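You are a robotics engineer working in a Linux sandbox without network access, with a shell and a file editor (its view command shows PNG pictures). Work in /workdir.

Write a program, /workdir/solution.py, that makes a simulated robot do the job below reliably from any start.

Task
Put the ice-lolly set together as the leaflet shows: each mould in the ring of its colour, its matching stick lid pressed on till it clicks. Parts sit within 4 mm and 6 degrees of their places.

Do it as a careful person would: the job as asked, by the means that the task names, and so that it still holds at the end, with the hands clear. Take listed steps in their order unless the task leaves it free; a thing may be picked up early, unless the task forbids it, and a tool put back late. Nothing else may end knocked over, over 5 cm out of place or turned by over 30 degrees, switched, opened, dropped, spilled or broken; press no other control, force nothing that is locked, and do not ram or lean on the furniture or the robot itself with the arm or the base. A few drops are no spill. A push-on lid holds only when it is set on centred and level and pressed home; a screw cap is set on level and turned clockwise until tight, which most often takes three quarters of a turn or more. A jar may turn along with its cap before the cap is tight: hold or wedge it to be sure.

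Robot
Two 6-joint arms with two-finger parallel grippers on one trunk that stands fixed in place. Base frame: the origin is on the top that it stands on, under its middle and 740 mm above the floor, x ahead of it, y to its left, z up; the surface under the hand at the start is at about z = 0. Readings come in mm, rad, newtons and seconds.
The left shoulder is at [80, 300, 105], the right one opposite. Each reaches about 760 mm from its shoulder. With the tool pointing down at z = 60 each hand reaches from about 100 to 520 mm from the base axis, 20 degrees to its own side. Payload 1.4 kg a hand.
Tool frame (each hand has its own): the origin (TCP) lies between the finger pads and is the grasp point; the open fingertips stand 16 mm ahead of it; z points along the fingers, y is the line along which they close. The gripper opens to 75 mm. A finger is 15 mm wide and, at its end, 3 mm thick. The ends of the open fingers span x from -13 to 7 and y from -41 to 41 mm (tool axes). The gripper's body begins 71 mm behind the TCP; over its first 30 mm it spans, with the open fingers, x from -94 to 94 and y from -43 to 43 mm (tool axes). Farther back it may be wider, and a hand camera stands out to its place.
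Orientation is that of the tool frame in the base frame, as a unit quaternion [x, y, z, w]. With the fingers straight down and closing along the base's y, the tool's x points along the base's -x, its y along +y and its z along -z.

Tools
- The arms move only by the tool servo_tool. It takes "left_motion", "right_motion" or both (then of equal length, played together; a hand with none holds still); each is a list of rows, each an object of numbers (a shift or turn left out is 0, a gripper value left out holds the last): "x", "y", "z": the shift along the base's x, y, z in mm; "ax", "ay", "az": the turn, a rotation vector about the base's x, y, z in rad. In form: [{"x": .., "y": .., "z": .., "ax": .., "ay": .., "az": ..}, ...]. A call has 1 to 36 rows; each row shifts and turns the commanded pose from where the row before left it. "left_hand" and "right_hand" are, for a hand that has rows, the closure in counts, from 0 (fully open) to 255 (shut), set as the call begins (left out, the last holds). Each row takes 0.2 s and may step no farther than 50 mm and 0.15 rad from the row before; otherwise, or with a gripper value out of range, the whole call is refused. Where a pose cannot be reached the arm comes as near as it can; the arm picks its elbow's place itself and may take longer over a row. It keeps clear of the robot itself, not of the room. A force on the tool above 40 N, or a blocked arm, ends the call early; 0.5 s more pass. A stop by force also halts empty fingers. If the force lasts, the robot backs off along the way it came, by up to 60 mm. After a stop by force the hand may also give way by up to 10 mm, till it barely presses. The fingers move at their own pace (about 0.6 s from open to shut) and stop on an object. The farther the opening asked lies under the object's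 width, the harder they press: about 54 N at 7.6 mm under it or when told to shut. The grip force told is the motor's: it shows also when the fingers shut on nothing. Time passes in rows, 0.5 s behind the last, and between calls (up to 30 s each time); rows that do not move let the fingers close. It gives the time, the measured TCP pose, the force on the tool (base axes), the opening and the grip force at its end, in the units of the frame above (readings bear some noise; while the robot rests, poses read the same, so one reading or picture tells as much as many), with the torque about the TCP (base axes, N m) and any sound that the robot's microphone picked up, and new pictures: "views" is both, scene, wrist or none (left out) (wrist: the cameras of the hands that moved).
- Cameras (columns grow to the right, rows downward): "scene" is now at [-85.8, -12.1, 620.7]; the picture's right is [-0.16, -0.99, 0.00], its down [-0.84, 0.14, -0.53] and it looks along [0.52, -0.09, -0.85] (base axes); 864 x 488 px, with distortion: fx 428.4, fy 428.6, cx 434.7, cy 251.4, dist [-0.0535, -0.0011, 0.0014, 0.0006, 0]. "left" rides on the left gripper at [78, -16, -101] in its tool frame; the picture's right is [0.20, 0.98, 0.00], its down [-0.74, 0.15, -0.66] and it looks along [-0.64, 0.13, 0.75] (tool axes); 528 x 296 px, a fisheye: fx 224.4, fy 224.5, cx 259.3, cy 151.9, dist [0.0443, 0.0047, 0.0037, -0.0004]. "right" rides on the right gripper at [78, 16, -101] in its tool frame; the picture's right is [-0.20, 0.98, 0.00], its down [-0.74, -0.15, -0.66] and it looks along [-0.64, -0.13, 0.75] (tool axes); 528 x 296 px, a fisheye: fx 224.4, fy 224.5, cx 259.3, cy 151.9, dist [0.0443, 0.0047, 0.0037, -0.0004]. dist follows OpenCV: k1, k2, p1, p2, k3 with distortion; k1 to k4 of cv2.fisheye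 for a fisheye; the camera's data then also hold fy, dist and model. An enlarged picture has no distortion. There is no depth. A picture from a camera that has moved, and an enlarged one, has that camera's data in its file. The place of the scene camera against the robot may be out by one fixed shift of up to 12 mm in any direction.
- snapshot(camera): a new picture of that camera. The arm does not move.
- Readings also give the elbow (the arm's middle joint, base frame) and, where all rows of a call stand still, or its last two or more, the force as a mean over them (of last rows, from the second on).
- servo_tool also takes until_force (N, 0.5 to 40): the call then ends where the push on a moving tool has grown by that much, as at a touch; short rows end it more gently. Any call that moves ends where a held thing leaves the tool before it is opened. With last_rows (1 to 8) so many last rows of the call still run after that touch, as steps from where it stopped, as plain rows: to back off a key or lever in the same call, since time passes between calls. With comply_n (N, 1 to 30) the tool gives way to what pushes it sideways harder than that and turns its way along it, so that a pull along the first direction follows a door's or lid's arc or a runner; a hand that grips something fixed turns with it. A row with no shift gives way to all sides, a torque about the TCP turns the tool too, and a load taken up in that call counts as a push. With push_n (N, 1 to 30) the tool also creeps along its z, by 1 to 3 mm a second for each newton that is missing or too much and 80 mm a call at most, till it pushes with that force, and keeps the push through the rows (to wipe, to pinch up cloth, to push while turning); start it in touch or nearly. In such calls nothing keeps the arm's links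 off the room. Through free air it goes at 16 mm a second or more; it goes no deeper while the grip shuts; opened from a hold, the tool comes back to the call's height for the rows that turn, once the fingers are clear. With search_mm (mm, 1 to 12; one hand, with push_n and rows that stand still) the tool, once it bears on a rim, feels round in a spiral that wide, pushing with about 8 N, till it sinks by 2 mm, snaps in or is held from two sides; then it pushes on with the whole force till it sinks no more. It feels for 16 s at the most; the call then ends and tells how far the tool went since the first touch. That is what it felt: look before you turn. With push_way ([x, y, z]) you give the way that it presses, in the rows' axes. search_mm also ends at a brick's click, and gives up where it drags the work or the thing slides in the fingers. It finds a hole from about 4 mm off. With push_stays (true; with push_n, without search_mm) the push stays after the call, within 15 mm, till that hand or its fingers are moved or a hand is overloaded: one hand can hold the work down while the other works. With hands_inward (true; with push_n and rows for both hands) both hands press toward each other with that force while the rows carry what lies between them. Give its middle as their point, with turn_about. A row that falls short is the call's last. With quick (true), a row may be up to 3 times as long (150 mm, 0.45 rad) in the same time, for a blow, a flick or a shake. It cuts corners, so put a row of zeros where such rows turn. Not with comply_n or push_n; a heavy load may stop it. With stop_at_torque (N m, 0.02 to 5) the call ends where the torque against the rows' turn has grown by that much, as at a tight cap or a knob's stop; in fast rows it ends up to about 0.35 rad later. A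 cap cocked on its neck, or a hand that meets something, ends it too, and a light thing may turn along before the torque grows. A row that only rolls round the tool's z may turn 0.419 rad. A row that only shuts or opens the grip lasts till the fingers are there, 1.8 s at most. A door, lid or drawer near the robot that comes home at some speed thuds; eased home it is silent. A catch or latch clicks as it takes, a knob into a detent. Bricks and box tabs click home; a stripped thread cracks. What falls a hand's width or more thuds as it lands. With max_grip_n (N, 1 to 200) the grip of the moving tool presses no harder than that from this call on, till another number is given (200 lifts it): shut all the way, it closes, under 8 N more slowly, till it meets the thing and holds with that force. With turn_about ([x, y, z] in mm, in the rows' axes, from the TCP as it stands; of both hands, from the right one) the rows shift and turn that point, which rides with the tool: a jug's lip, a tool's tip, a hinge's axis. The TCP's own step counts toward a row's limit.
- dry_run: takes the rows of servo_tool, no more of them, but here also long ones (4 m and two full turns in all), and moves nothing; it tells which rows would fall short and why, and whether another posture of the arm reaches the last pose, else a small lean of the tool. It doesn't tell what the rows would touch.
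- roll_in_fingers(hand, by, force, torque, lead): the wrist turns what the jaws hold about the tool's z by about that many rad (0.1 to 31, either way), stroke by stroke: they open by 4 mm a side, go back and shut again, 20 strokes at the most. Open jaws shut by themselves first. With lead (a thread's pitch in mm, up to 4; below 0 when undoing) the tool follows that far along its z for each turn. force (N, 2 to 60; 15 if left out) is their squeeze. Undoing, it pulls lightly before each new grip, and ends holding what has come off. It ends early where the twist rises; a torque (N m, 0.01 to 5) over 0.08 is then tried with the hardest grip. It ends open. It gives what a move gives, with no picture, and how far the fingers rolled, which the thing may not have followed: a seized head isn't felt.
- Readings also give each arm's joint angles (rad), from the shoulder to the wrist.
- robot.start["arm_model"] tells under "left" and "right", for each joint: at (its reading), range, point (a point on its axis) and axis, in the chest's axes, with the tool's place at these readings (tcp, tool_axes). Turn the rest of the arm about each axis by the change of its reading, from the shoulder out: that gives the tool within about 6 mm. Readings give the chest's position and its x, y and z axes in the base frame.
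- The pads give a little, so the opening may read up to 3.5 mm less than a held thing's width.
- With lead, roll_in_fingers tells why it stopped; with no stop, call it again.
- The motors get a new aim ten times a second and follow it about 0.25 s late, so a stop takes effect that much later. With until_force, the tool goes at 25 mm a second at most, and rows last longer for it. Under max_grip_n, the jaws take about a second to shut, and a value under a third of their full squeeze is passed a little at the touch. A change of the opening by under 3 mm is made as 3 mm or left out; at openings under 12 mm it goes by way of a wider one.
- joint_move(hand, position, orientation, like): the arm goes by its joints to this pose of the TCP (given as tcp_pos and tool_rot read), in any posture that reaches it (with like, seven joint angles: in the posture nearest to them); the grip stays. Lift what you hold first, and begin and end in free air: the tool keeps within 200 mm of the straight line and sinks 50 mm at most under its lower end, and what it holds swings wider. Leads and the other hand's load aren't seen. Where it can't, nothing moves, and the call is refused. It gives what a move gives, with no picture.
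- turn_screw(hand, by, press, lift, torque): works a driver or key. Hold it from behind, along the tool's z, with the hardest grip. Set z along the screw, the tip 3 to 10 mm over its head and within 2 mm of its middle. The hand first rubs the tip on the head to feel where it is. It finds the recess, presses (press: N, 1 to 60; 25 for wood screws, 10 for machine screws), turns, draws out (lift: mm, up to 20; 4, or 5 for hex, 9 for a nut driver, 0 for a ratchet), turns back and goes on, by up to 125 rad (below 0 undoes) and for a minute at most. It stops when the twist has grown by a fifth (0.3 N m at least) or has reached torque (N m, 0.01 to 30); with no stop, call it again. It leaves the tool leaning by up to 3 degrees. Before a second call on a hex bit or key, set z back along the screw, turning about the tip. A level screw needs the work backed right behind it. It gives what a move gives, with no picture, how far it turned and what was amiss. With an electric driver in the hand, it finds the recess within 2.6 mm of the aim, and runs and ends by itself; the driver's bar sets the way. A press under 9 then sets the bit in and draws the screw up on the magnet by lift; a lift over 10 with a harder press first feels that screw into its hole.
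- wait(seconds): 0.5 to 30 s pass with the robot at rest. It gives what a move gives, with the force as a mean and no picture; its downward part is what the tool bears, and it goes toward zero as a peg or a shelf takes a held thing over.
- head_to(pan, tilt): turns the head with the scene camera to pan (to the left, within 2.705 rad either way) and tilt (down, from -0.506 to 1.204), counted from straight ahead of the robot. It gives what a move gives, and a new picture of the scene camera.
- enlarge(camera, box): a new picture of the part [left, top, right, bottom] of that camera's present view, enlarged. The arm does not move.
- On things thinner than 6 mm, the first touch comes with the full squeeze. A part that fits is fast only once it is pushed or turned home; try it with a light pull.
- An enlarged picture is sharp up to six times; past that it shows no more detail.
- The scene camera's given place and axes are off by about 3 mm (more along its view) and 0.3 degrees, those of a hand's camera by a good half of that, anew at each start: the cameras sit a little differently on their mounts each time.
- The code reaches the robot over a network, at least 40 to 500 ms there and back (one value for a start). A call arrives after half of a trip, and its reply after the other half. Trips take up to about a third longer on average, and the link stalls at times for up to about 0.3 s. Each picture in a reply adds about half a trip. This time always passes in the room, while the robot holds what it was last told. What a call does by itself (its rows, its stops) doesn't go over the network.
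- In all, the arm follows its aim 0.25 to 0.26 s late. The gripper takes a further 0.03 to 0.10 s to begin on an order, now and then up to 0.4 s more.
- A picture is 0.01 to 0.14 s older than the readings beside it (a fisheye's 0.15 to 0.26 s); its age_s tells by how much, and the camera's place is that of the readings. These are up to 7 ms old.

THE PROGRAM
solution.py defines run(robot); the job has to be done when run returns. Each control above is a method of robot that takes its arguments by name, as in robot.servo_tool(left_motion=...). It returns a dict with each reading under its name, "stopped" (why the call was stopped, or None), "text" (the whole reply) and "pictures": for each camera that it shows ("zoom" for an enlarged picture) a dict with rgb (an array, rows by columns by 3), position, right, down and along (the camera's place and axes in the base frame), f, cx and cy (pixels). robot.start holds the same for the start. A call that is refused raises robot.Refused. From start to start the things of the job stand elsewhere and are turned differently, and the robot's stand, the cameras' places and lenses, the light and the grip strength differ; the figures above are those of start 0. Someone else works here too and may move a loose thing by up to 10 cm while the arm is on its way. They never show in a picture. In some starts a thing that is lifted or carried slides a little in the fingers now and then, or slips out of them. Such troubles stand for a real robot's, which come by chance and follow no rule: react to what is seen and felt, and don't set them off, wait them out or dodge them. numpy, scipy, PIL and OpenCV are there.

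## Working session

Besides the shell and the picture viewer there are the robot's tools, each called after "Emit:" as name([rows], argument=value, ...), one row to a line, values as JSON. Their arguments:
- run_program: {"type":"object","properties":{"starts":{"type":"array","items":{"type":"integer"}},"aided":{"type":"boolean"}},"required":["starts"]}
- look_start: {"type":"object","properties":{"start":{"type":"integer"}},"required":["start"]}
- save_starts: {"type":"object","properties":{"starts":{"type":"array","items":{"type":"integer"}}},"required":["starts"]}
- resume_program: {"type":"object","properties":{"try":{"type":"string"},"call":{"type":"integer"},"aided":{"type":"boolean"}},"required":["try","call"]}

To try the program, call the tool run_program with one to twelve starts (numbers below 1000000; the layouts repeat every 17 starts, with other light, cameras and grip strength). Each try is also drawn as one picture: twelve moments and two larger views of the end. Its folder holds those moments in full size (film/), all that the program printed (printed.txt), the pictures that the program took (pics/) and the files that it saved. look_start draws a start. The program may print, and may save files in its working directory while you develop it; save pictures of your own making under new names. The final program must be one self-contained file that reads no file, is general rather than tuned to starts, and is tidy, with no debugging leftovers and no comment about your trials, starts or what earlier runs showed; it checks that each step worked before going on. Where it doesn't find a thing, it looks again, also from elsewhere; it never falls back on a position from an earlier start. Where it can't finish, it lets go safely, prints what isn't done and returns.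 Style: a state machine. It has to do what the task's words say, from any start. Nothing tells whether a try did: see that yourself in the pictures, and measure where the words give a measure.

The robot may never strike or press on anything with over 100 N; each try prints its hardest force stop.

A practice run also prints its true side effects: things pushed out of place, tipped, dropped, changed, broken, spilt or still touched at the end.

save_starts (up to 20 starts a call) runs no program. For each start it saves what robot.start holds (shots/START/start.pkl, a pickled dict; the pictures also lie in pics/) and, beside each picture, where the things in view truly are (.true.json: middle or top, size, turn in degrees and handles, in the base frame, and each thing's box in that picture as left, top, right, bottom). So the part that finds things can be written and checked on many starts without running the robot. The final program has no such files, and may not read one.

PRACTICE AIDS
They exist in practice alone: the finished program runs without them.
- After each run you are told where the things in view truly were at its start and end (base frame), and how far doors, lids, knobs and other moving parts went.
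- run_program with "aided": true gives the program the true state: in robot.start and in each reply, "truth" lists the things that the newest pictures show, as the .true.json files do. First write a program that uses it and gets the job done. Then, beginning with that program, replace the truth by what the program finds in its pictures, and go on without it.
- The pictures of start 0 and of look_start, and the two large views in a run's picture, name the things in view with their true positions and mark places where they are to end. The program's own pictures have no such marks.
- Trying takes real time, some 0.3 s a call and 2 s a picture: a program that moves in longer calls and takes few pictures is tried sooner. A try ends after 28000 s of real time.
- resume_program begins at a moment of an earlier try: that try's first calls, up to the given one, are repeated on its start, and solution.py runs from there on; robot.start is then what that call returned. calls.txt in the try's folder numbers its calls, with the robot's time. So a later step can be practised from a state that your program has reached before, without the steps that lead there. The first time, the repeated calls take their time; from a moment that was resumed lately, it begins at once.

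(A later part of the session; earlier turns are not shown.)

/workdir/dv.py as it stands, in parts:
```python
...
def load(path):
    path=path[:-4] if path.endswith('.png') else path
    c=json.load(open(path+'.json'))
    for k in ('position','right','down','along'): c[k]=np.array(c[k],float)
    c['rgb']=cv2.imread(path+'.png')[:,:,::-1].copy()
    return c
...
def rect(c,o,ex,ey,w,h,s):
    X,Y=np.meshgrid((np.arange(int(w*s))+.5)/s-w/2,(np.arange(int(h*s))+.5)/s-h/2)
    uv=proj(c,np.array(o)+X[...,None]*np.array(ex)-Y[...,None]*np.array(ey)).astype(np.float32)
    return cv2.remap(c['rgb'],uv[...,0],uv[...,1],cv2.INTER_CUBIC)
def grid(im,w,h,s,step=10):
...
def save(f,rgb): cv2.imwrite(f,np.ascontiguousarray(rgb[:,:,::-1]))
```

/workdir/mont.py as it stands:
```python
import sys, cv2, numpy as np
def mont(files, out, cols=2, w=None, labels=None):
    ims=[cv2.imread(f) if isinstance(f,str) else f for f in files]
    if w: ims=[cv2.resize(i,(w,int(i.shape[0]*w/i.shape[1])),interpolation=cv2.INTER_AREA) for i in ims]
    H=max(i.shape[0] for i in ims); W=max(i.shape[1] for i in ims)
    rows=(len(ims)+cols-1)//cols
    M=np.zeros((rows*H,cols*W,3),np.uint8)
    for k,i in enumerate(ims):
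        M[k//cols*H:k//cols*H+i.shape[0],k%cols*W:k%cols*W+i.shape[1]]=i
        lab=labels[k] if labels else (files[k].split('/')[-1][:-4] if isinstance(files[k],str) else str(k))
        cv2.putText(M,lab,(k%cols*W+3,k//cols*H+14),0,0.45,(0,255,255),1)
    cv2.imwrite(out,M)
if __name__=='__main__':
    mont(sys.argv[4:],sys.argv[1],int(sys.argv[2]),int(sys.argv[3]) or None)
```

View /workdir/v/a.png

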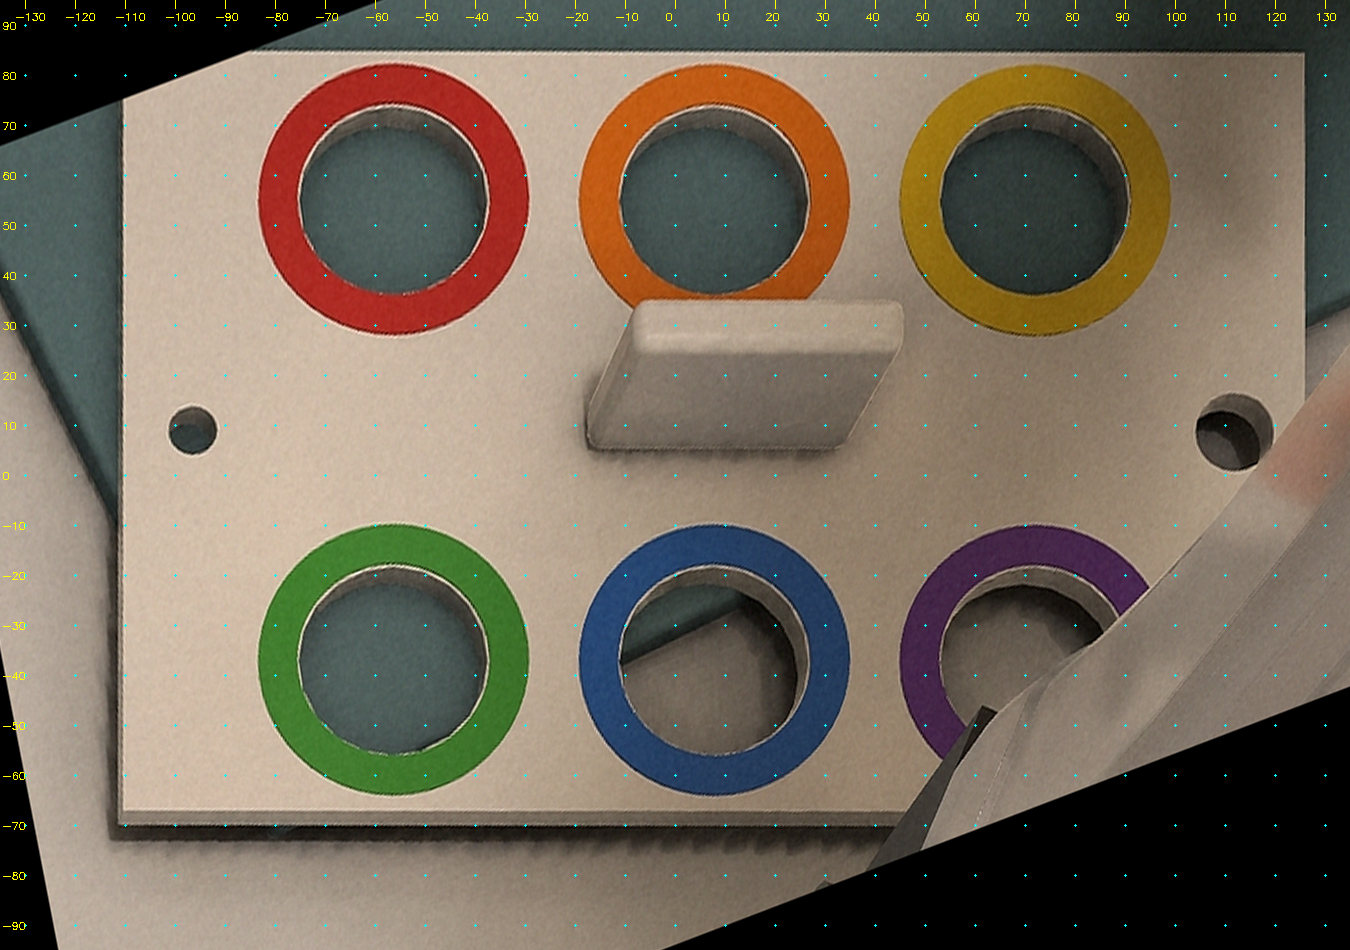

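```bash
cd /workdir; python3 - <<'EOF'
from dv import *
from mont import mont
sh=np.array([5.65,-10.4,0])
def side(f,o,ax,w,h,s):
    c=load('runs/002_start0/pics/'+f); c['position']=c['position']-sh
    ax=np.array(ax,float); ax/=np.linalg.norm(ax)
    v=np.array(o)-c['position']; e=np.cross(v,ax); e/=np.linalg.norm(e)
    print(f,'view angle to axis',np.degrees(np.arccos(v@ax/np.linalg.norm(v))))
    return grid(rect(c,o,e,ax,w,h,s),w,h,s)[:,:,::-1]
a=np.radians(92); ex=np.array([np.cos(a),np.sin(a),0])
t=np.radians(112); y=np.radians(-152+90)
ims=[side('008_zoom',np.array([353,-59,40])+104*ex,[0,0,1],50,120,7),side('008_zoom',np.array([353,-59,40])-104*ex,[0,0,1],50,120,7),
 side('013_zoom',[245,219,50.5],[0,0,1],50,120,7), side('011_zoom',[421,-381,56],[0,0,1],50,120,7)]
mont([np.ascontiguousarray(i) for i in ims],'v/a.png',4)
c=load('runs/002_start0/pics/008_zoom'); c['position']=c['position']-sh
save('v/b.png',grid(rect(c,[353,-59,8],ex,[-ex[1],ex[0],0],270,190,4),270,190,4))
EOF
```

```text
008_zoom view angle to axis 142.8781560862597
008_zoom view angle to axis 140.55199937625582
013_zoom view angle to axis 145.38204328981348
011_zoom view angle to axis 131.32947995123087
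```

View /workdir/v/a.png

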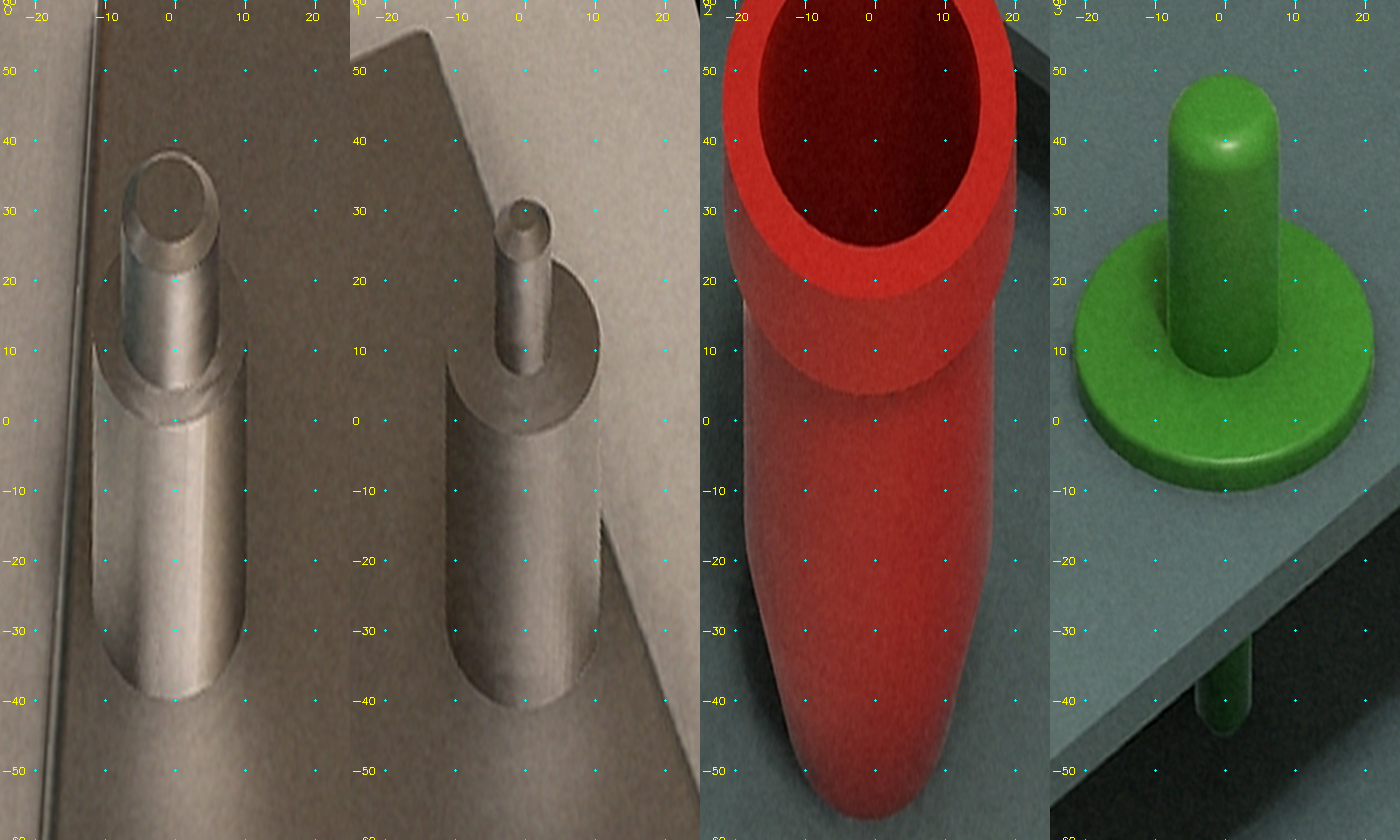

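```bash
cd /workdir
python3 - <<'EOF'
import cv2, numpy as np, json, glob
import matplotlib; 
EOF
python3 - <<'EOF'
import cv2, numpy as np, json, glob
from dv import *
H=np.zeros((256,360)); H2=H.copy()
for d in glob.glob('shots/*'):
  for cam in ('scene','left','right'):
    c=load(d+f'/pics/000_{cam}')
    im=cv2.GaussianBlur(c['rgb'].astype(np.float32),(0,0),0.8)
    g=im.mean(2); sel=g>np.percentile(g,85)
    w=np.median(im[sel],axis=0)
    if cam=='scene': print(d[6:],w.round(),end='; ')
    for HH,x in ((H,im),(H2,im/w*w.mean())):
        hsv=cv2.cvtColor((x/255).astype(np.float32),cv2.COLOR_RGB2HSV)
        ok=hsv[...,2]>0.12
        np.add.at(HH,((hsv[...,1][ok]*255).clip(0,255).astype(int),((hsv[...,0][ok]+40)%360).astype(int)),1)
out=[]
for HH in (H,H2):
    x=np.log1p(HH[::-1]); x=(x/8*255).clip(0,255).astype(np.uint8)
    x=cv2.applyColorMap(cv2.resize(x,(1440,512),interpolation=cv2.INTER_NEAREST),cv2.COLORMAP_INFERNO)
    for h in range(-40,320,20): cv2.putText(x,str(h),((h+40)*4,500),0,0.4,(255,255,255),1); cv2.line(x,((h+40)*4,0),((h+40)*4,512),(90,90,90),1)
    for s in range(1,10): cv2.line(x,(0,int(512-s*51.2)),(1440,int(512-s*51.2)),(70,70,70),1)
    out.append(x)
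cv2.imwrite('v/a.png',np.vstack(out))
EOF
```

```text
3 [175. 155. 133.]; 8 [183. 157. 134.]; 5 [167. 145. 120.]; 17 [200. 185. 171.]; 1000 [155. 143. 132.]; 9 [198. 179. 160.]; 2 [184. 168. 149.]; 11 [186. 160. 136.]; 13 [183. 150. 127.]; 6 [180. 155. 133.]; 14 [174. 163. 149.]; 19 [183. 164. 143.]; 29 [177. 160. 142.]; 7 [174. 153. 133.]; 0 [200. 183. 167.]; 20 [170. 150. 132.]; 10 [169. 145. 123.]; 18 [196. 171. 149.]; 15 [193. 174. 150.]; 12 [172. 156. 137.]; 16 [172. 173. 165.]; 4 [210. 190. 175.]; 1 [178. 161. 140.]; 34 [197. 170. 146.]; Traceback (most recent call last):
  File "<stdin>", line 2, in <module>
ModuleNotFoundError: No module named 'matplotlib'
```

View /workdir/v/a.png

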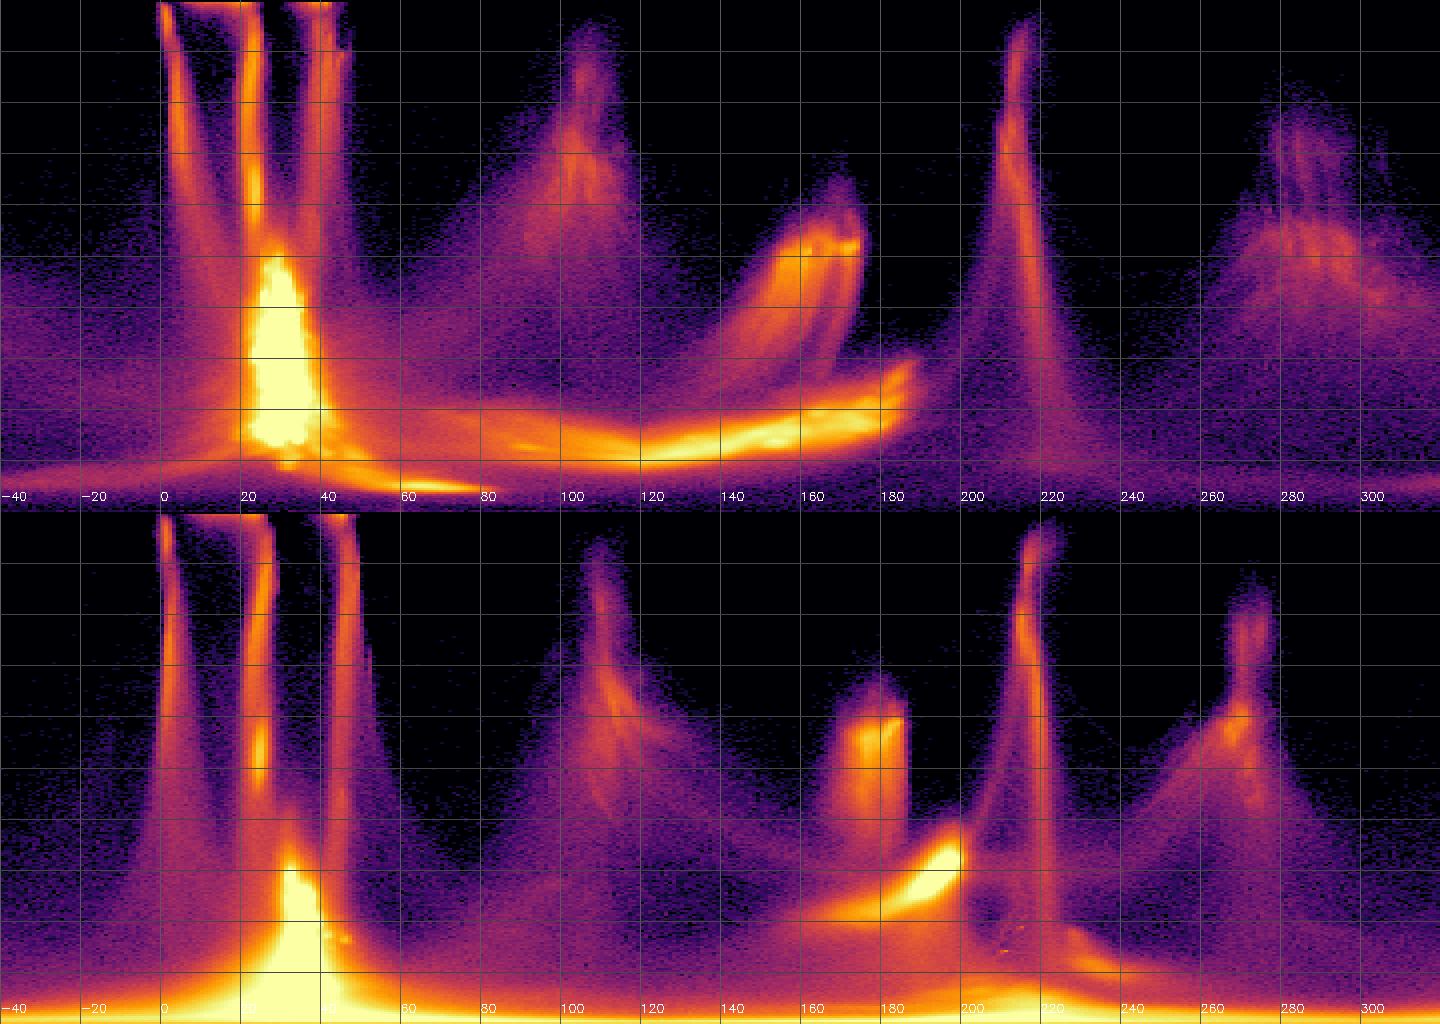

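```bash
mkdir -p /workdir/src; cd /workdir; cat > src/p1_geometry.py <<'EOF'
import cv2
import numpy as np
from scipy.optimize import least_squares
from scipy.spatial.transform import Rotation

# ---------------------------------------------------------------------------
# Rigid transforms (4 x 4 matrices, mm and rad)
# ---------------------------------------------------------------------------

EX, EY, EZ = np.eye(3)
rad = np.radians


def unit(v):
    v = np.asarray(v, float)
    return v / (np.linalg.norm(v, axis=-1, keepdims=True) + 1e-12)


def norm(v):
    return np.linalg.norm(v, axis=-1)


def wrap(angle):
    return (angle + np.pi) % (2 * np.pi) - np.pi


def angle_between(a, b):
    return float(np.arccos(np.clip(unit(a) @ unit(b), -1, 1)))


def rotvec(matrix):
    return Rotation.from_matrix(matrix[..., :3, :3]).as_rotvec()


def pose(position=(0, 0, 0), turn=(0, 0, 0)):
    T = np.eye(4)
    T[:3, :3] = cv2.Rodrigues(np.asarray(turn, float))[0]
    T[:3, 3] = position
    return T


def spin(axis, angle):
    """Turns about one coordinate axis (0, 1 or 2), for any array of angles."""
    angle = np.asarray(angle, float)
    T = np.tile(np.eye(4), angle.shape + (1, 1))
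    i, j = (axis + 1) % 3, (axis + 2) % 3
    T[..., i, i] = T[..., j, j] = np.cos(angle)
    T[..., j, i] = np.sin(angle)
    T[..., i, j] = -np.sin(angle)
    return T


def inv(T):
    out = np.array(T, float)
    out[..., :3, :3] = np.swapaxes(T[..., :3, :3], -1, -2)
    out[..., :3, 3] = -np.einsum("...ij,...j->...i", out[..., :3, :3], T[..., :3, 3])
    return out


def apply(T, points):
    return np.asarray(points, float) @ np.swapaxes(T[..., :3, :3], -1, -2) + (
        T[..., None, :3, 3] if T.ndim > 2 else T[:3, 3])


def shifted(T, shift):
    out = np.array(T, float)
    out[..., :3, 3] += shift
    return out


def turned(T, turn, about):
    """T turned by a rotation vector about a fixed point."""
    return pose(about, turn) @ pose(-np.asarray(about, float)) @ T


def turn_from_to(a, b):
    return unit(np.cross(a, b)) * angle_between(a, b)


def flat_pose(x, y, z, yaw):
    return pose((x, y, z), (0, 0, yaw))


def yaw_of(T):
    return float(np.arctan2(T[1, 0], T[0, 0]))


def axial_pose(origin, axis):
    """Pose of a round part: z along its axis, y level."""
    tilt, yaw = np.arccos(np.clip(unit(axis)[2], -1, 1)), np.arctan2(axis[1], axis[0])
    return shifted(spin(2, yaw) @ spin(1, tilt), origin)


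def blend(A, B, shares):
    """Poses on the straight way from A to B."""
    shares = np.asarray(shares, float)[:, None]
    out = np.tile(np.eye(4), (len(shares), 1, 1))
    out[:, :3, :3] = Rotation.from_rotvec(shares * rotvec(B @ inv(A))).as_matrix() @ A[:3, :3]
    out[:, :3, 3] = A[:3, 3] + shares * (B[:3, 3] - A[:3, 3])
    return out


def apart(A, B):
    """Distance and angle between two poses."""
    return float(norm(A[:3, 3] - B[:3, 3])), float(norm(rotvec(A @ inv(B))))


# ---------------------------------------------------------------------------
# Arm kinematics. Joints are counted as for the right arm: base, shoulder,
# elbow, wrist pitch, wrist yaw (0 = straight), roll.
# ---------------------------------------------------------------------------

HANDS = ("left", "right")
ARM_BASE = {"left": np.array([60.0, 300.0, 0.0]), "right": np.array([60.0, -300.0, 0.0])}
SHOULDER = np.array([20.0, 0.0, 105.1])
UPPER_ARM = 264.0
FOREARM = np.array([-60.0, 0.0, 245.0])
WRIST = 73.6
TOOL = np.array([44.0, 0.0, 166.7])
JOINT_LOW = np.array([-2.58, -1.535, 0.035, -1.535, -1.535, -2.059])
JOINT_HIGH = np.array([2.58, 2.059, 3.054, 1.535, 1.535, 2.059])


def joints_from_reading(hand, reading):
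    mirror = 1.0 if hand == "right" else -1.0
    a = np.asarray(reading, float)
    return np.array([mirror * a[0], a[1], a[3], a[4], mirror * (a[5] - np.pi / 2), mirror * a[6]])


def link_frames(hand, q):
    """Frames at the six joints and at the TCP."""
    q = np.asarray(q, float)
    frames = [shifted(spin(2, q[..., 0]), ARM_BASE[hand])]
    steps = ((SHOULDER, 1), (UPPER_ARM * EZ, 1), (FOREARM, 1), (WRIST * EZ, 0), (0 * EZ, 2))
    for k, (offset, axis) in enumerate(steps):
        frames.append(frames[-1] @ shifted(spin(axis, q[..., k + 1]), offset))
    frames.append(frames[-1] @ pose(TOOL))
    return frames


def forward(hand, q):
    return link_frames(hand, q)[-1]


def inverse(hand, T):
    """Joint angles for tool poses, and how far (rad) they stay inside their ranges."""
    R = T[..., :3, :3]
    w = T[..., :3, 3] - R @ TOOL - ARM_BASE[hand]
    base = np.arctan2(w[..., 1], w[..., 0])
    M = spin(2, -base)[..., :3, :3] @ R
    pitch = (np.arctan2(M[..., 0, 2], M[..., 2, 2]) + 0.5) % (2 * np.pi) - 0.5
    yaw = -np.arcsin(np.clip(M[..., 1, 2], -1, 1))
    roll = np.arctan2(M[..., 1, 0], M[..., 1, 1])
    out = np.hypot(w[..., 0], w[..., 1])
    r = out - SHOULDER[0] - WRIST * np.sin(pitch)
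    z = w[..., 2] - SHOULDER[2] - WRIST * np.cos(pitch)
    span, fore = np.hypot(r, z) + 1e-9, norm(FOREARM)
    bend = np.arccos(np.clip((span ** 2 - UPPER_ARM ** 2 - fore ** 2) / (2 * UPPER_ARM * fore), -1, 1))
    shoulder = np.arctan2(r, z) - np.arctan2(fore * np.sin(bend), UPPER_ARM + fore * np.cos(bend))
    elbow = bend - np.arctan2(FOREARM[0], FOREARM[2])
    q = np.stack([base, shoulder, elbow, pitch - shoulder - elbow, yaw, roll], -1)
    room = np.minimum(q - JOINT_LOW, JOINT_HIGH - q).min(-1)
    stretch = np.where(bend > 0, bend - 0.3, (UPPER_ARM + fore - span) / 200 - 0.3)
    return q, np.minimum(np.minimum(room, stretch / 2), (out - 90) / 200)
EOF
cat > src/p2_vision.py <<'EOF'


# ---------------------------------------------------------------------------
# The parts. Round ones are unions of convex pieces, each a list of circles
# (height along the axis, radius). A mould's origin is the middle of its
# mouth, a lid's the middle of its disc's underside: on the mould they agree.
# ---------------------------------------------------------------------------

class Shape:
    def __init__(self, *pieces):
        self.pieces = [np.array(piece, float) for piece in pieces]
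        self.height, self.radius = np.vstack(self.pieces).T
        sizes = [len(piece) for piece in pieces]
        self.first = np.cumsum([0] + sizes[:-1])
        self.piece_of = np.repeat(np.arange(len(sizes)), sizes)
        self.middle = (self.height.min() + self.height.max()) / 2

    def rims(self, T, count=32):
        """Points round the circles of each piece."""
        a = np.linspace(0, 2 * np.pi, count, endpoint=False)
        return [apply(T, np.stack([np.outer(p[:, 1], np.cos(a)), np.outer(p[:, 1], np.sin(a)),
                                   np.outer(p[:, 0], 1 + 0 * a)], -1).reshape(-1, 3)) for p in self.pieces]


MOULD = Shape([(0, 21), (-14, 21)], [(-14, 18), (-57, 18), (-85, 11.5)])
LID = Shape([(4, 8), (32, 8), (34.8, 6.8), (36, 4)], [(0, 21.5), (3, 21.5), (4, 20.5)],
            [(0, 15.5), (-6, 15.5), (-8, 13.5)], [(-8, 4), (-49, 4), (-52, 1.5)])
RING = Shape([(0, 27)])
SHAPES = {"mould": MOULD, "lid": LID}

# The plate's origin is the middle of its upper face; its large hole is at +x.
RINGS = {"yellow": (64, 46), "orange": (0, 46), "red": (-64, 46),
         "purple": (64, -46), "blue": (0, -46), "green": (-64, -46)}
COLOURS = tuple(RINGS)
PLATE_RINGS = [(colour, RING, pose((x, y, 0))) for colour, (x, y) in RINGS.items()]

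# Lowest and highest hue and least saturation, after white balance.
HUES = {"red": (-14, 11, 0.45), "orange": (14, 34, 0.58), "yellow": (37, 64, 0.48),
        "green": (85, 142, 0.36), "blue": (207, 234, 0.42), "purple": (250, 300, 0.36),
        "teal": (150, 206, 0.13)}


# ---------------------------------------------------------------------------
# Pictures
# ---------------------------------------------------------------------------

def white_of(rgb):
    """The colour of the table top, which is the brightest large thing in view."""
    image = cv2.blur(rgb, (5, 5)).reshape(-1, 3).astype(float)
    grey = image.mean(1)
    low, high = np.percentile(grey, [85, 98])
    return np.median(image[(grey >= low) & (grey <= high)], axis=0)


def camera_pose(picture):
    T = np.eye(4)
    u, _, vt = np.linalg.svd(np.stack([picture["right"], picture["down"], picture["along"]], 1))
    T[:3, :3], T[:3, 3] = u @ vt, picture["position"]
    return T


class View:
    """A white-balanced picture with its camera's lens and pose."""

    def __init__(self, picture, white, T):
        self.T = T
        self.image = picture["rgb"].astype(np.float32) / np.float32(white)
        self.size = np.array(self.image.shape[1::-1])
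        self.focal = np.array([picture["f"], picture.get("fy", picture["f"])], float)
        self.centre = np.array([picture["cx"], picture["cy"]], float) - 0.5
        self.model = picture.get("model")
        self.dist = np.asarray(picture.get("dist", ()), float)
        self.hsv = cv2.cvtColor(cv2.GaussianBlur(self.image, (0, 0), 0.9), cv2.COLOR_RGB2HSV)
        self.masks = {}

    def project(self, points):
        x, y, z = np.moveaxis(apply(inv(self.T), points), -1, 0)
        k = self.dist
        if self.model == "fisheye":
            r = np.hypot(x, y) + 1e-9
            t = np.minimum(np.arctan2(r, z), 1.7)
            scale = t * (1 + k[0] * t ** 2 + k[1] * t ** 4 + k[2] * t ** 6 + k[3] * t ** 8) / r
            x, y = x * scale, y * scale
        else:
            x, y = x / np.maximum(z, 1.0), y / np.maximum(z, 1.0)
            if self.model:
                r = np.minimum(x * x + y * y, 3.0)
                scale = 1 + k[0] * r + k[1] * r ** 2 + k[4] * r ** 3
                x, y = (x * scale + 2 * k[2] * x * y + k[3] * (r + 2 * x * x),
                        y * scale + k[2] * (r + 2 * y * y) + 2 * k[3] * x * y)
        return np.stack([x, y], -1) * self.focal + self.centre

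    def rays(self, pixels):
        xy = (np.asarray(pixels, float).reshape(-1, 2) - self.centre) / self.focal
        k = self.dist
        if self.model == "fisheye":
            seen = t = norm(xy) + 1e-9
            for _ in range(8):
                t = seen / (1 + k[0] * t ** 2 + k[1] * t ** 4 + k[2] * t ** 6 + k[3] * t ** 8)
            local = np.c_[xy * (np.sin(t) / seen)[:, None], np.cos(t)]
        else:
            if self.model:
                xy = cv2.undistortPoints(xy[:, None], np.eye(3), k)[:, 0]
            local = np.c_[xy, np.ones(len(xy))]
        return unit(local) @ self.T[:3, :3].T

    def on_level(self, pixels, z):
        """Where the pixels' rays meet the level plane at height z."""
        d = self.rays(pixels)
        return self.T[:3, 3] + d * ((z - self.T[2, 3]) / np.minimum(d[:, 2], -0.02))[:, None]

    def shows(self, pixels, border=3):
        inside = np.all((pixels >= border) & (pixels <= self.size - 1 - border), axis=-1)
        if self.model == "fisheye":
            inside &= norm(pixels - self.centre) < 250
        return inside

    def sample(self, image, pixels):
        pixels = np.asarray(pixels, np.float32)
        return cv2.remap(image, pixels[..., 0], pixels[..., 1], cv2.INTER_LINEAR, borderMode=cv2.BORDER_REPLICATE)

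    def mask(self, colour):
        if colour not in self.masks:
            low, high, saturation = HUES[colour]
            h, s, v = np.moveaxis(self.hsv, -1, 0)
            found = ((h - low) % 360 <= high - low) & (s > saturation) & (s * v > 0.03)
            found = cv2.medianBlur(found.astype(np.uint8), 3)
            self.masks[colour] = cv2.morphologyEx(found, cv2.MORPH_CLOSE, np.ones((3, 3), np.uint8))
        return self.masks[colour]

    def silhouette(self, shape, T):
        image = np.zeros(self.image.shape[:2], np.uint8)
        for rim in shape.rims(T):
            hull = cv2.convexHull(np.round(np.clip(self.project(rim), -4e3, 4e3) * 8).astype(np.int32))
            cv2.fillConvexPoly(image, hull, 1, shift=3)
        return image

    def outline(self, colour, mask=None, count=150):
        """Rays along the outer edge of a colour, placed to a fraction of a pixel."""
        mask = self.mask(colour) if mask is None else mask
        points, normals = [np.zeros((0, 2))], [np.zeros((0, 2))]
        for contour in cv2.findContours(mask, cv2.RETR_EXTERNAL, cv2.CHAIN_APPROX_NONE)[0]:
            if len(contour) >= 14:
                c = contour[:, 0].astype(float)
                along = sum(np.roll(c, -k, 0) - np.roll(c, k, 0) for k in (1, 2, 3, 4))
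                points.append(c)
                normals.append(unit(np.c_[-along[:, 1], along[:, 0]]))
        points, normals = np.vstack(points), np.vstack(normals)
        keep = np.flatnonzero(self.shows(points))
        keep = keep[::max(1, len(keep) // count)]
        if len(keep) == 0:
            return Outline(*np.zeros((3, 0, 3)), np.zeros(0))
        points, normals = points[keep], normals[keep]
        steps = np.linspace(-2.5, 3.0, 23)
        strip = self.sample(self.image, points[:, None] + steps[:, None] * normals[:, None])
        chroma = strip - strip.mean(-1, keepdims=True)
        level = np.einsum("nkc,nc->nk", chroma, unit(chroma[:, :3].mean(1) - chroma[:, -3:].mean(1)))
        inner, outer = level[:, :4].mean(1, keepdims=True), level[:, -4:].mean(1, keepdims=True)
        share = np.clip(((level - outer) / (inner - outer + 1e-6) - 0.5) * 2 + 0.5, 0, 1)
        points = points + (steps[0] + (share.sum(1) - 0.5) * (steps[1] - steps[0]))[:, None] * normals
        rays = self.rays(points)
        outward = self.rays(points + normals) - rays
        return Outline(np.tile(self.T[:3, 3], (len(rays), 1)), rays, unit(outward), norm(outward))


class Outline:
    """Rays that graze a thing: origin, direction, outward normal and the angle of one pixel."""

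    def __init__(self, origin, ray, outward, pixel):
        self.origin, self.ray, self.outward, self.pixel = origin, ray, outward, pixel

    def __len__(self):
        return len(self.ray)

    def __getitem__(self, index):
        return Outline(self.origin[index], self.ray[index], self.outward[index], self.pixel[index])

    def __add__(self, other):
        return Outline(*(np.concatenate([a, b]) for a, b in zip(vars(self).values(), vars(other).values())))

    def moved(self, T):
        return Outline(apply(T, self.origin), self.ray @ T[:3, :3].T, self.outward @ T[:3, :3].T, self.pixel)


# ---------------------------------------------------------------------------
# Fitting round parts to outlines
# ---------------------------------------------------------------------------

COARSE_TURNS = np.linspace(0, np.pi, 19)
FINE_TURNS = np.linspace(-1, 1, 11) * np.pi / 22


def ray_gap(shape, T, outline):
    """For each ray: its signed distance from the part's silhouette, the normal and the nearest point."""
    o, d, axis, origin = outline.origin, outline.ray, T[:3, 2], T[:3, 3]
    rows = np.arange(len(d))
    cosine = d @ axis
    sine = np.sqrt(np.maximum(1 - cosine ** 2, 1e-12))
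    e1 = (axis - cosine[:, None] * d) / sine[:, None]
    u = np.sum((o - origin) * e1, 1)
    across = o - origin - u[:, None] * e1 - np.sum((o - origin) * d, 1)[:, None] * d
    v, e2 = norm(across), unit(across)

    def gaps(turns):
        c, s = np.cos(turns), np.sin(turns)
        reach = ((sine[:, None] * c)[..., None] * shape.height
                 + np.hypot(cosine[:, None] * c, s)[..., None] * shape.radius)
        return (u[:, None] * c + v[:, None] * s)[..., None] - reach

    coarse = np.minimum.reduceat(gaps(COARSE_TURNS[None]), shape.first, axis=2)
    piece = coarse.max(1).argmin(1)
    turns = COARSE_TURNS[coarse[rows, :, piece].argmax(1)][:, None] + FINE_TURNS
    fine = np.where((shape.piece_of == piece[:, None])[:, None], gaps(turns), np.inf)
    best = fine.min(2).argmax(1)
    circle = fine[rows, best].argmin(1)
    turn = turns[rows, best][:, None]
    normal = np.cos(turn) * e1 + np.sin(turn) * e2
    on_rim = (origin + shape.height[circle, None] * axis
              + shape.radius[circle, None] * unit(normal - (normal @ axis)[:, None] * axis))
    side = np.cross(axis, normal)
    slant = np.sum(d * side, 1)
    depth = (np.sum((origin - o) * side, 1) * slant + 0.02 * np.sum((on_rim - o) * d, 1)) / (slant ** 2 + 0.02)
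    return fine[rows, best, circle], normal, o + depth[:, None] * d


def body_gaps(body, T, outlines):
    """ray_gap for a rigid group of (colour, shape, pose) members, with each ray's noise and agreement."""
    out = []
    for colour, outline in outlines.items():
        members = [ray_gap(shape, T @ local, outline) for c, shape, local in body if c == colour and len(outline)]
        if members:
            gap, normal, point = (np.array(x) for x in zip(*members))
            pick = gap.argmin(0), np.arange(len(outline))
            gap, normal, point = gap[pick], normal[pick], point[pick]
            noise = np.hypot(0.35 * outline.pixel * norm(point - outline.origin), 0.08)
            out.append((gap, normal, point, noise, np.sum(normal * outline.outward, 1)))
    if not out:
        return np.zeros(0), np.zeros((0, 3)), np.zeros((0, 3)), np.zeros(0), np.zeros(0)
    return [np.concatenate(x) for x in zip(*out)]


class Fit:
    """A fitted pose, with the rays that agree with it and its uncertainty (shift, turn)."""

    def __init__(self, T, gap, noise, good, information):
        self.T, self.gap, self.noise, self.good, self.information = T, gap, noise, good, information
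        self.count = int(good.sum())
        self.share = self.count / max(len(good), 1)

    def doubt(self):
        return np.sqrt(np.diag(np.linalg.inv(self.information)))


def fit_body(body, T, outlines, slack, scales=(12, 8, 5, 3, 2, 1.2, 0.7, 0.4, 0.3, 0.3), prior=None):
    """Moves a body until its silhouette meets the outlines.

    slack is how far the pose may be expected to lie from the prior (the starting pose unless given):
    three shifts of the origin and three turns, along the axes of the outlines' frame.
    """
    prior = T if prior is None else prior
    stiffness = np.diag(1 / np.square(slack)) if np.ndim(slack) == 1 else slack
    for scale in scales:
        gap, normal, point, noise, agreement = body_gaps(body, T, outlines)
        width = np.maximum(scale, 2.5 * noise)
        weight = (agreement > (0.3 if scale > 4 else 0.8)) / (1 + (gap / width) ** 2) ** 2
        weight = weight / np.maximum(2.5 * noise, 0.3 * scale) ** 2
        J = np.c_[normal, np.cross(point - T[:3, 3], normal)]
        information = J.T @ (weight[:, None] * J) + stiffness
        strayed = np.r_[T[:3, 3] - prior[:3, 3], cv2.Rodrigues(T[:3, :3] @ prior[:3, :3].T)[0][:, 0]]
        step = np.linalg.solve(information, J.T @ (weight * gap) - stiffness @ strayed)
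        step *= min(1.0, 0.35 / (norm(step[3:]) + 1e-9))
        T = shifted(turned(T, step[3:], T[:3, 3]), step[:3])
    gap, _, _, noise, agreement = body_gaps(body, T, outlines)
    return Fit(T, gap, noise, (np.abs(gap) < np.maximum(3 * noise, 0.5)) & (agreement > 0.8), information)
EOF
cat > build.sh <<'EOF'
#!/bin/bash
cd /workdir; cat src/p?_*.py > core.py
EOF
chmod +x build.sh; ./build.sh
cat >> dv.py <<'EOF'
def overlay(view, items, scale=1, pts=None):
    im=np.clip(view.image*200,0,255).astype(np.uint8)
    im=cv2.resize(im,None,fx=scale,fy=scale,interpolation=cv2.INTER_CUBIC)
    for shape,T in items:
        m=np.zeros(im.shape[:2],np.uint8)
        for rim in shape.rims(T,64):
            uv=(np.clip(view.project(rim),-3e3,3e3)+.5)*scale-.5
            cv2.fillConvexPoly(m,cv2.convexHull(np.round(uv*8).astype(np.int32)),1,shift=3)
        cv2.drawContours(im,cv2.findContours(m,cv2.RETR_EXTERNAL,cv2.CHAIN_APPROX_NONE)[0],-1,(0,255,255),1)
    return np.ascontiguousarray(im[:,:,::-1])
def truth(s):
    T={}
    for cam in ('left','right','scene'):
        for o in json.load(open(f'/workdir/shots/{s}/pics/000_{cam}.true.json'))['things']: T[o['name']]=o
    return T
EOF
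python3 - <<'EOF'
from core import *
from dv import load, overlay
from mont import mont
import pickle,glob,time
np.set_printoptions(precision=2,suppress=True)
# kinematics check
E=[]
for d in glob.glob('shots/*'):
    S=pickle.load(open(d+'/start.pkl','rb'))
    for h in HANDS:
        q=joints_from_reading(h,S[h+'_joint angles']); T=forward(h,q)
        M=pose(S[h+'_tcp_pos'],Rotation.from_quat(S[h+'_tool_rot']).as_rotvec())
        D=inv(T)@M; E.append(np.r_[D[:3,3],np.degrees(rotvec(D)),np.abs(inverse(h,T)[0]-q).max()])
print(np.mean(E,0),np.std(E,0))
P='runs/002_start0/pics/'
w=white_of(load(P+'007_scene')['rgb'])
sh=np.array([5.65,-10.4,0]); ims=[]
def go(f,col,shape,T,body=None):
    c=load(P+f); v=View(c,w,shifted(camera_pose(c),-sh))
    body=body or [(col,shape,np.eye(4))]
    t=time.time(); o={k:v.outline(k,count=300) for k,_,_ in body}
    F=fit_body(body,T,o,[50,50,50,1,1,1]); 
    print(f,col,F.T[:3,3],F.T[:3,2],np.degrees(np.arccos(F.T[2,2])),F.count,F.share,F.gap[F.good].std(),F.doubt(),time.time()-t)
    ims.append(overlay(v,[(s,F.T@l) for _,s,l in body])); return F,o
go('009_zoom',None,None,flat_pose(246,-367,14,rad(-111)),PLATE_RINGS)
go('010_zoom','blue',LID,axial_pose([526,-140,21],[-.3,-.9,-.37]))
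go('011_zoom','green',LID,axial_pose([421,-381,64],EZ))
go('011_zoom','orange',LID,axial_pose([414,-301,64],EZ))
go('012_zoom','yellow',MOULD,axial_pose([90,140,21],[-1,0,.07]))
go('013_zoom','red',MOULD,axial_pose([245,219,93],EZ))
mont(ims,'v/a.png',2)
EOF
```

```text
[ 0.02 -0.04 -0.01 -0.02 -0.03  0.01  0.  ] [0.23 0.33 0.23 0.06 0.08 0.08 0.  ]
009_zoom None [ 244.98 -366.47   15.39] [ 0. -0.  1.] 0.1460495511218842 1998 0.8409090909090909 0.05956161331881256 [0.09 0.1  0.16 0.   0.   0.  ] 0.0846869945526123
010_zoom blue [ 530.59 -140.09   19.63] [ 0.22 -0.9  -0.39] 112.98202561284035 261 0.7150684931506849 0.16191382118020312 [0.83 0.22 0.8  0.04 0.19 0.08] 0.03253173828125
011_zoom green [ 421.57 -381.4    64.5 ] [-0.  0.  1.] 0.23644761783338844 444 0.8117001828153565 0.13112500678853167 [0.46 0.35 0.49 0.   0.   0.22] 0.03963017463684082
011_zoom orange [ 414.87 -301.97   63.79] [-0. -0.  1.] 0.27554390093109354 419 0.812015503875969 0.14362325636412274 [0.46 0.29 0.5  0.   0.   0.29] 0.03866124153137207
012_zoom yellow [ 90.13 134.44  19.31] [-0.99 -0.17  0.02] 88.9833742095421 230 0.7278481012658228 0.19424420099905634 [0.18 0.15 0.74 0.29 0.05 0.  ] 0.023691892623901367
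013_zoom red [248.95 222.36  90.53] [-0.    0.01  1.  ] 0.290075901771036 218 0.6210826210826211 0.19265375989405462 [0.63 0.38 0.89 0.   0.   0.17] 0.02252960205078125
```

View /workdir/v/a.png

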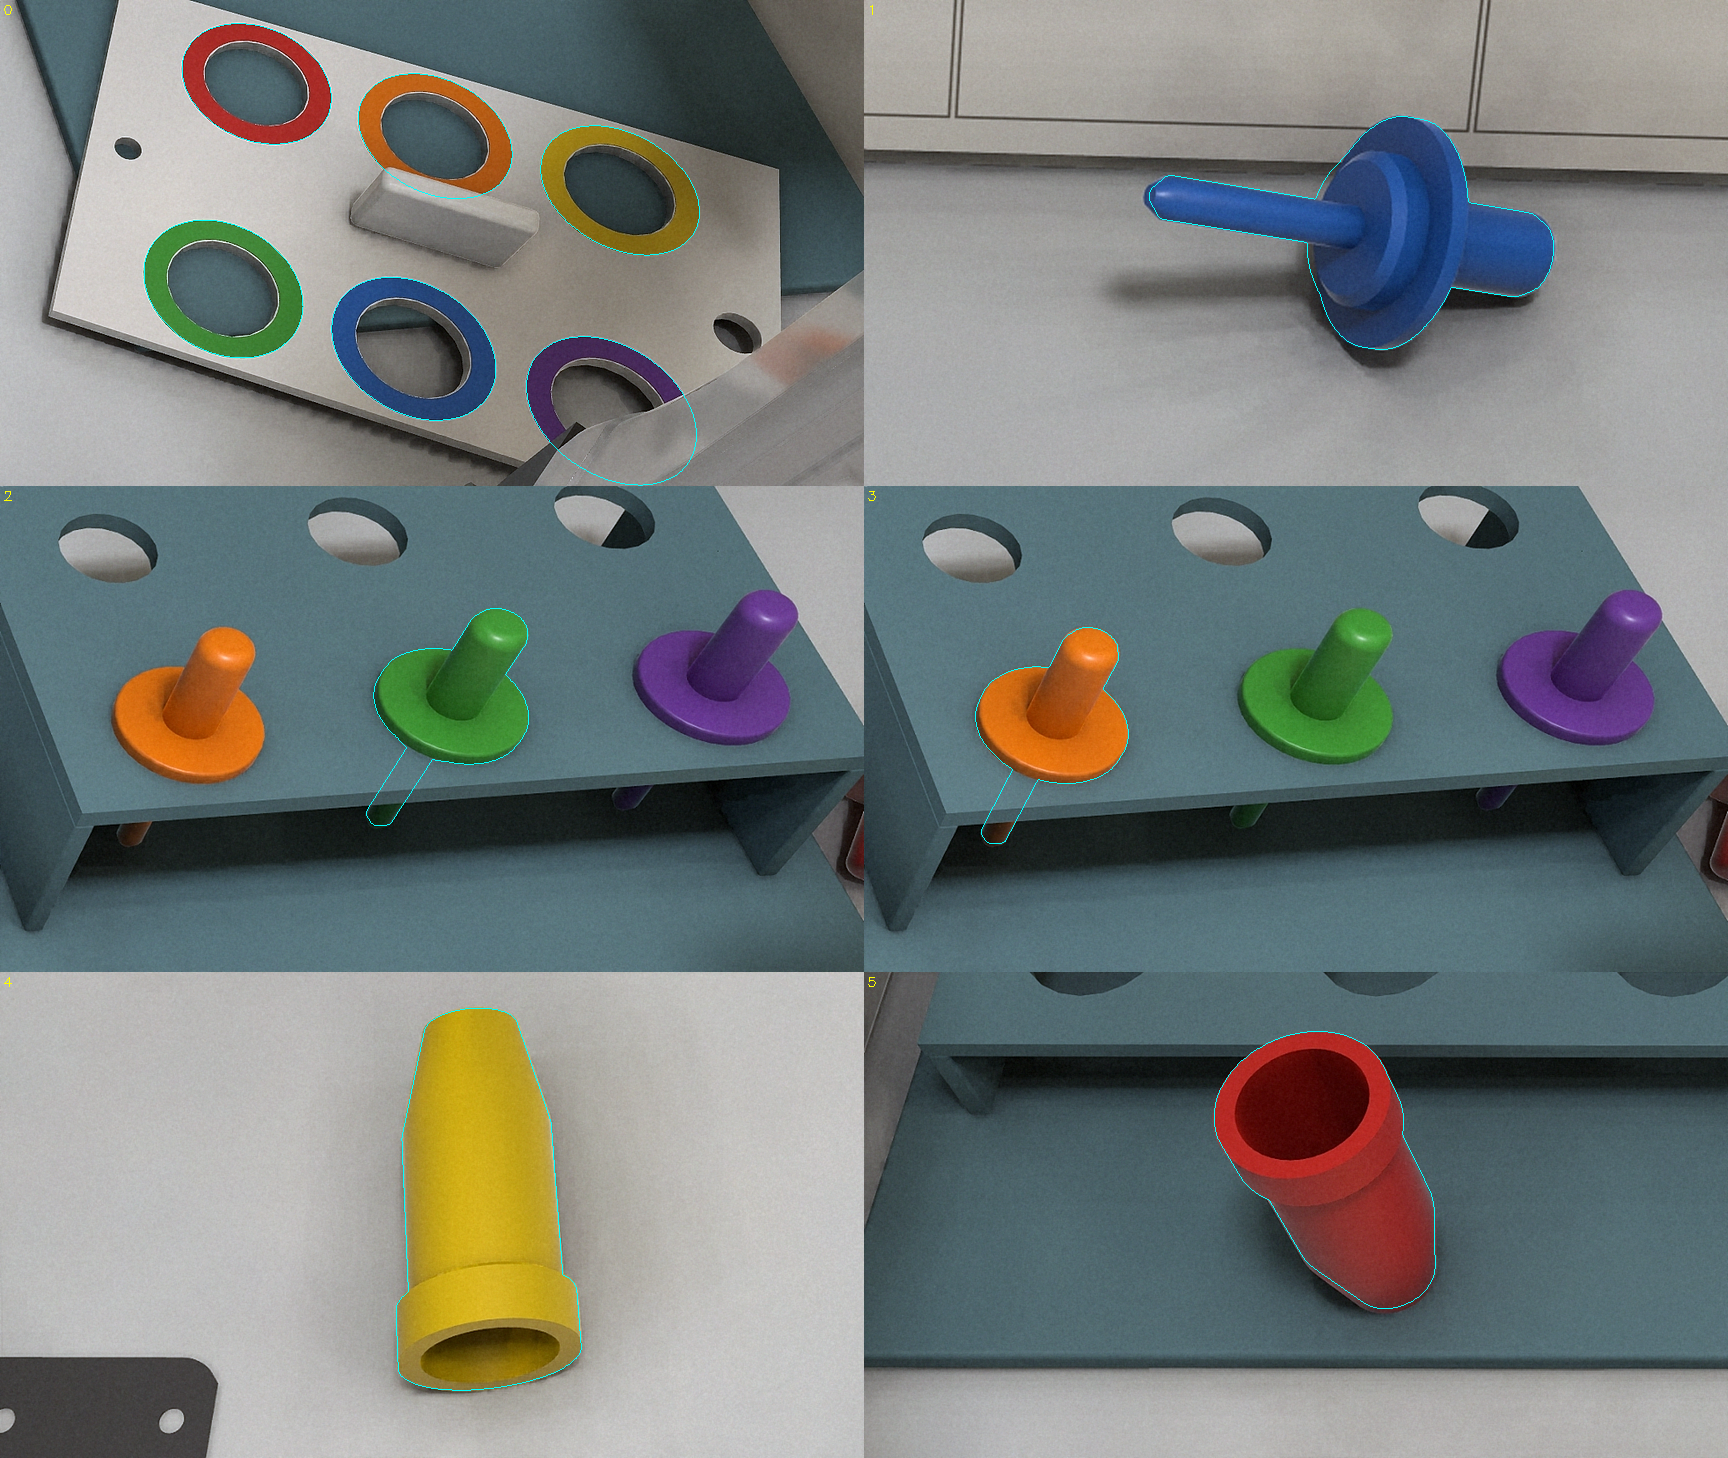

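```bash
cd /workdir; cat > exp.py <<'EOF'
import sys; sys.path.insert(0,'/workdir')
from core import *
import pickle
np.set_printoptions(precision=2,suppress=True,linewidth=160)
class X:
    def __init__(s,robot):
        s.robot=robot; s.r=robot.start; s.cmd={h:s.T(h) for h in HANDS}; s.log=[]
    def T(s,h): return pose(s.r[h+'_tcp_pos'],Rotation.from_quat(s.r[h+'_tool_rot']).as_rotvec())
    def q(s,h): return joints_from_reading(h,s.r[h+'_joint angles'])
    def rows(s,h,Ts,**k):
        rows=[]
        for T in Ts:
            c=s.cmd[h]; rows.append(dict(zip(('x','y','z','ax','ay','az'),map(float,np.r_[T[:3,3]-c[:3,3],rotvec(T@inv(c))])))); s.cmd[h]=T
        for i in range(0,len(rows),36):
            s.r=s.robot.servo_tool(**{h+'_motion':rows[i:i+36]},**k)
            extra=[l for l in s.r['text'].split('\n') if not l.startswith(('left_','right_','time','chest','head'))and 'allow a turn' not in l]
            if extra or s.r['stopped']: print('   !',s.r['stopped'],extra)
        return s.r
    def jpath(s,h,q):
        q0=inverse(h,s.cmd[h])[0]
        for n in range(1,200):
            Ts=forward(h,q0+np.linspace(0,1,n+1)[:,None]*(q-q0))
            if all(apart(a,b)[0]<35 and apart(a,b)[1]<0.13 for a,b in zip(Ts,Ts[1:])): return Ts[1:]
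    def joints(s,h,q,**k): return s.rows(h,s.jpath(h,q),**k)
    def line(s,h,T,step=25,**k):
        d,a=apart(s.cmd[h],T); n=int(max(1,np.ceil(d/step),np.ceil(a/0.12)))
        return s.rows(h,blend(s.cmd[h],T,np.arange(1,n+1)/n),**k)
    def err(s,h,T=None):
        T=s.cmd[h] if T is None else T
        M=s.T(h); return np.r_[M[:3,3]-T[:3,3],np.degrees(rotvec(M@inv(T)))]
PTS=np.array([[0,0,16],[94,0,-85],[-94,43,-71],[-94,-43,-71],[0,70,-60],[0,-70,-60],[-43,0,-240]])
def low(T): return apply(T,PTS)[...,2].min()
EOF
cat > solution.py <<'EOF'
import sys; sys.path.insert(0,'/workdir')
from exp import *
def run(robot):
    x=X(robot); rng=np.random.default_rng(0); log=[]
    for h,look in (('right',np.array([280,-350,14.])),('left',np.array([420,220,60.]))):
        x.line(h,shifted(x.cmd[h],[-20,0,15]))
    for h,look in (('right',np.array([280,-350,14.])),('left',np.array([420,220,60.]))):
        k=0; tries=0
        while k<24 and tries<200000:
            tries+=1
            q=rng.uniform([-1.2,-0.8,0.5,-0.3,-0.7,-1.9],[1.2,1.2,2.4,1.5,0.7,1.9])
            T=forward(h,q)
            cam=apply(T,[78,0,-101]); al=T[:3,:3]@[-.64,0,.75]
            v=look-cam
            if not(150<T[2,3]<240) or T[0,3]>500 or T[2,2]>-0.5 or angle_between(v,al)>0.5 or norm(v)>380 or T[1,3]<-620 or (h=='left' and T[1,3]>350): continue
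            if (v@(T[:3,:3]@[-.74,0,-.66]))/norm(v)>0.05: continue
            P=x.jpath(h,q)
            if min(low(t) for t in P)<(128 if k==0 else 135) or inverse(h,P)[1].min()<0.01: continue
            x.joints(h,q); e1=x.err(h)
            r=x.rows(h,[x.cmd[h]],views='wrist')
            print(h,q,'err',e1,x.err(h),r[h+'_ft_force'])
            log.append((h,r,x.cmd[h].copy())); k+=1
    pickle.dump((robot.start,log),open('log.pkl','wb'))
EOF
```

```text
(no output)
```

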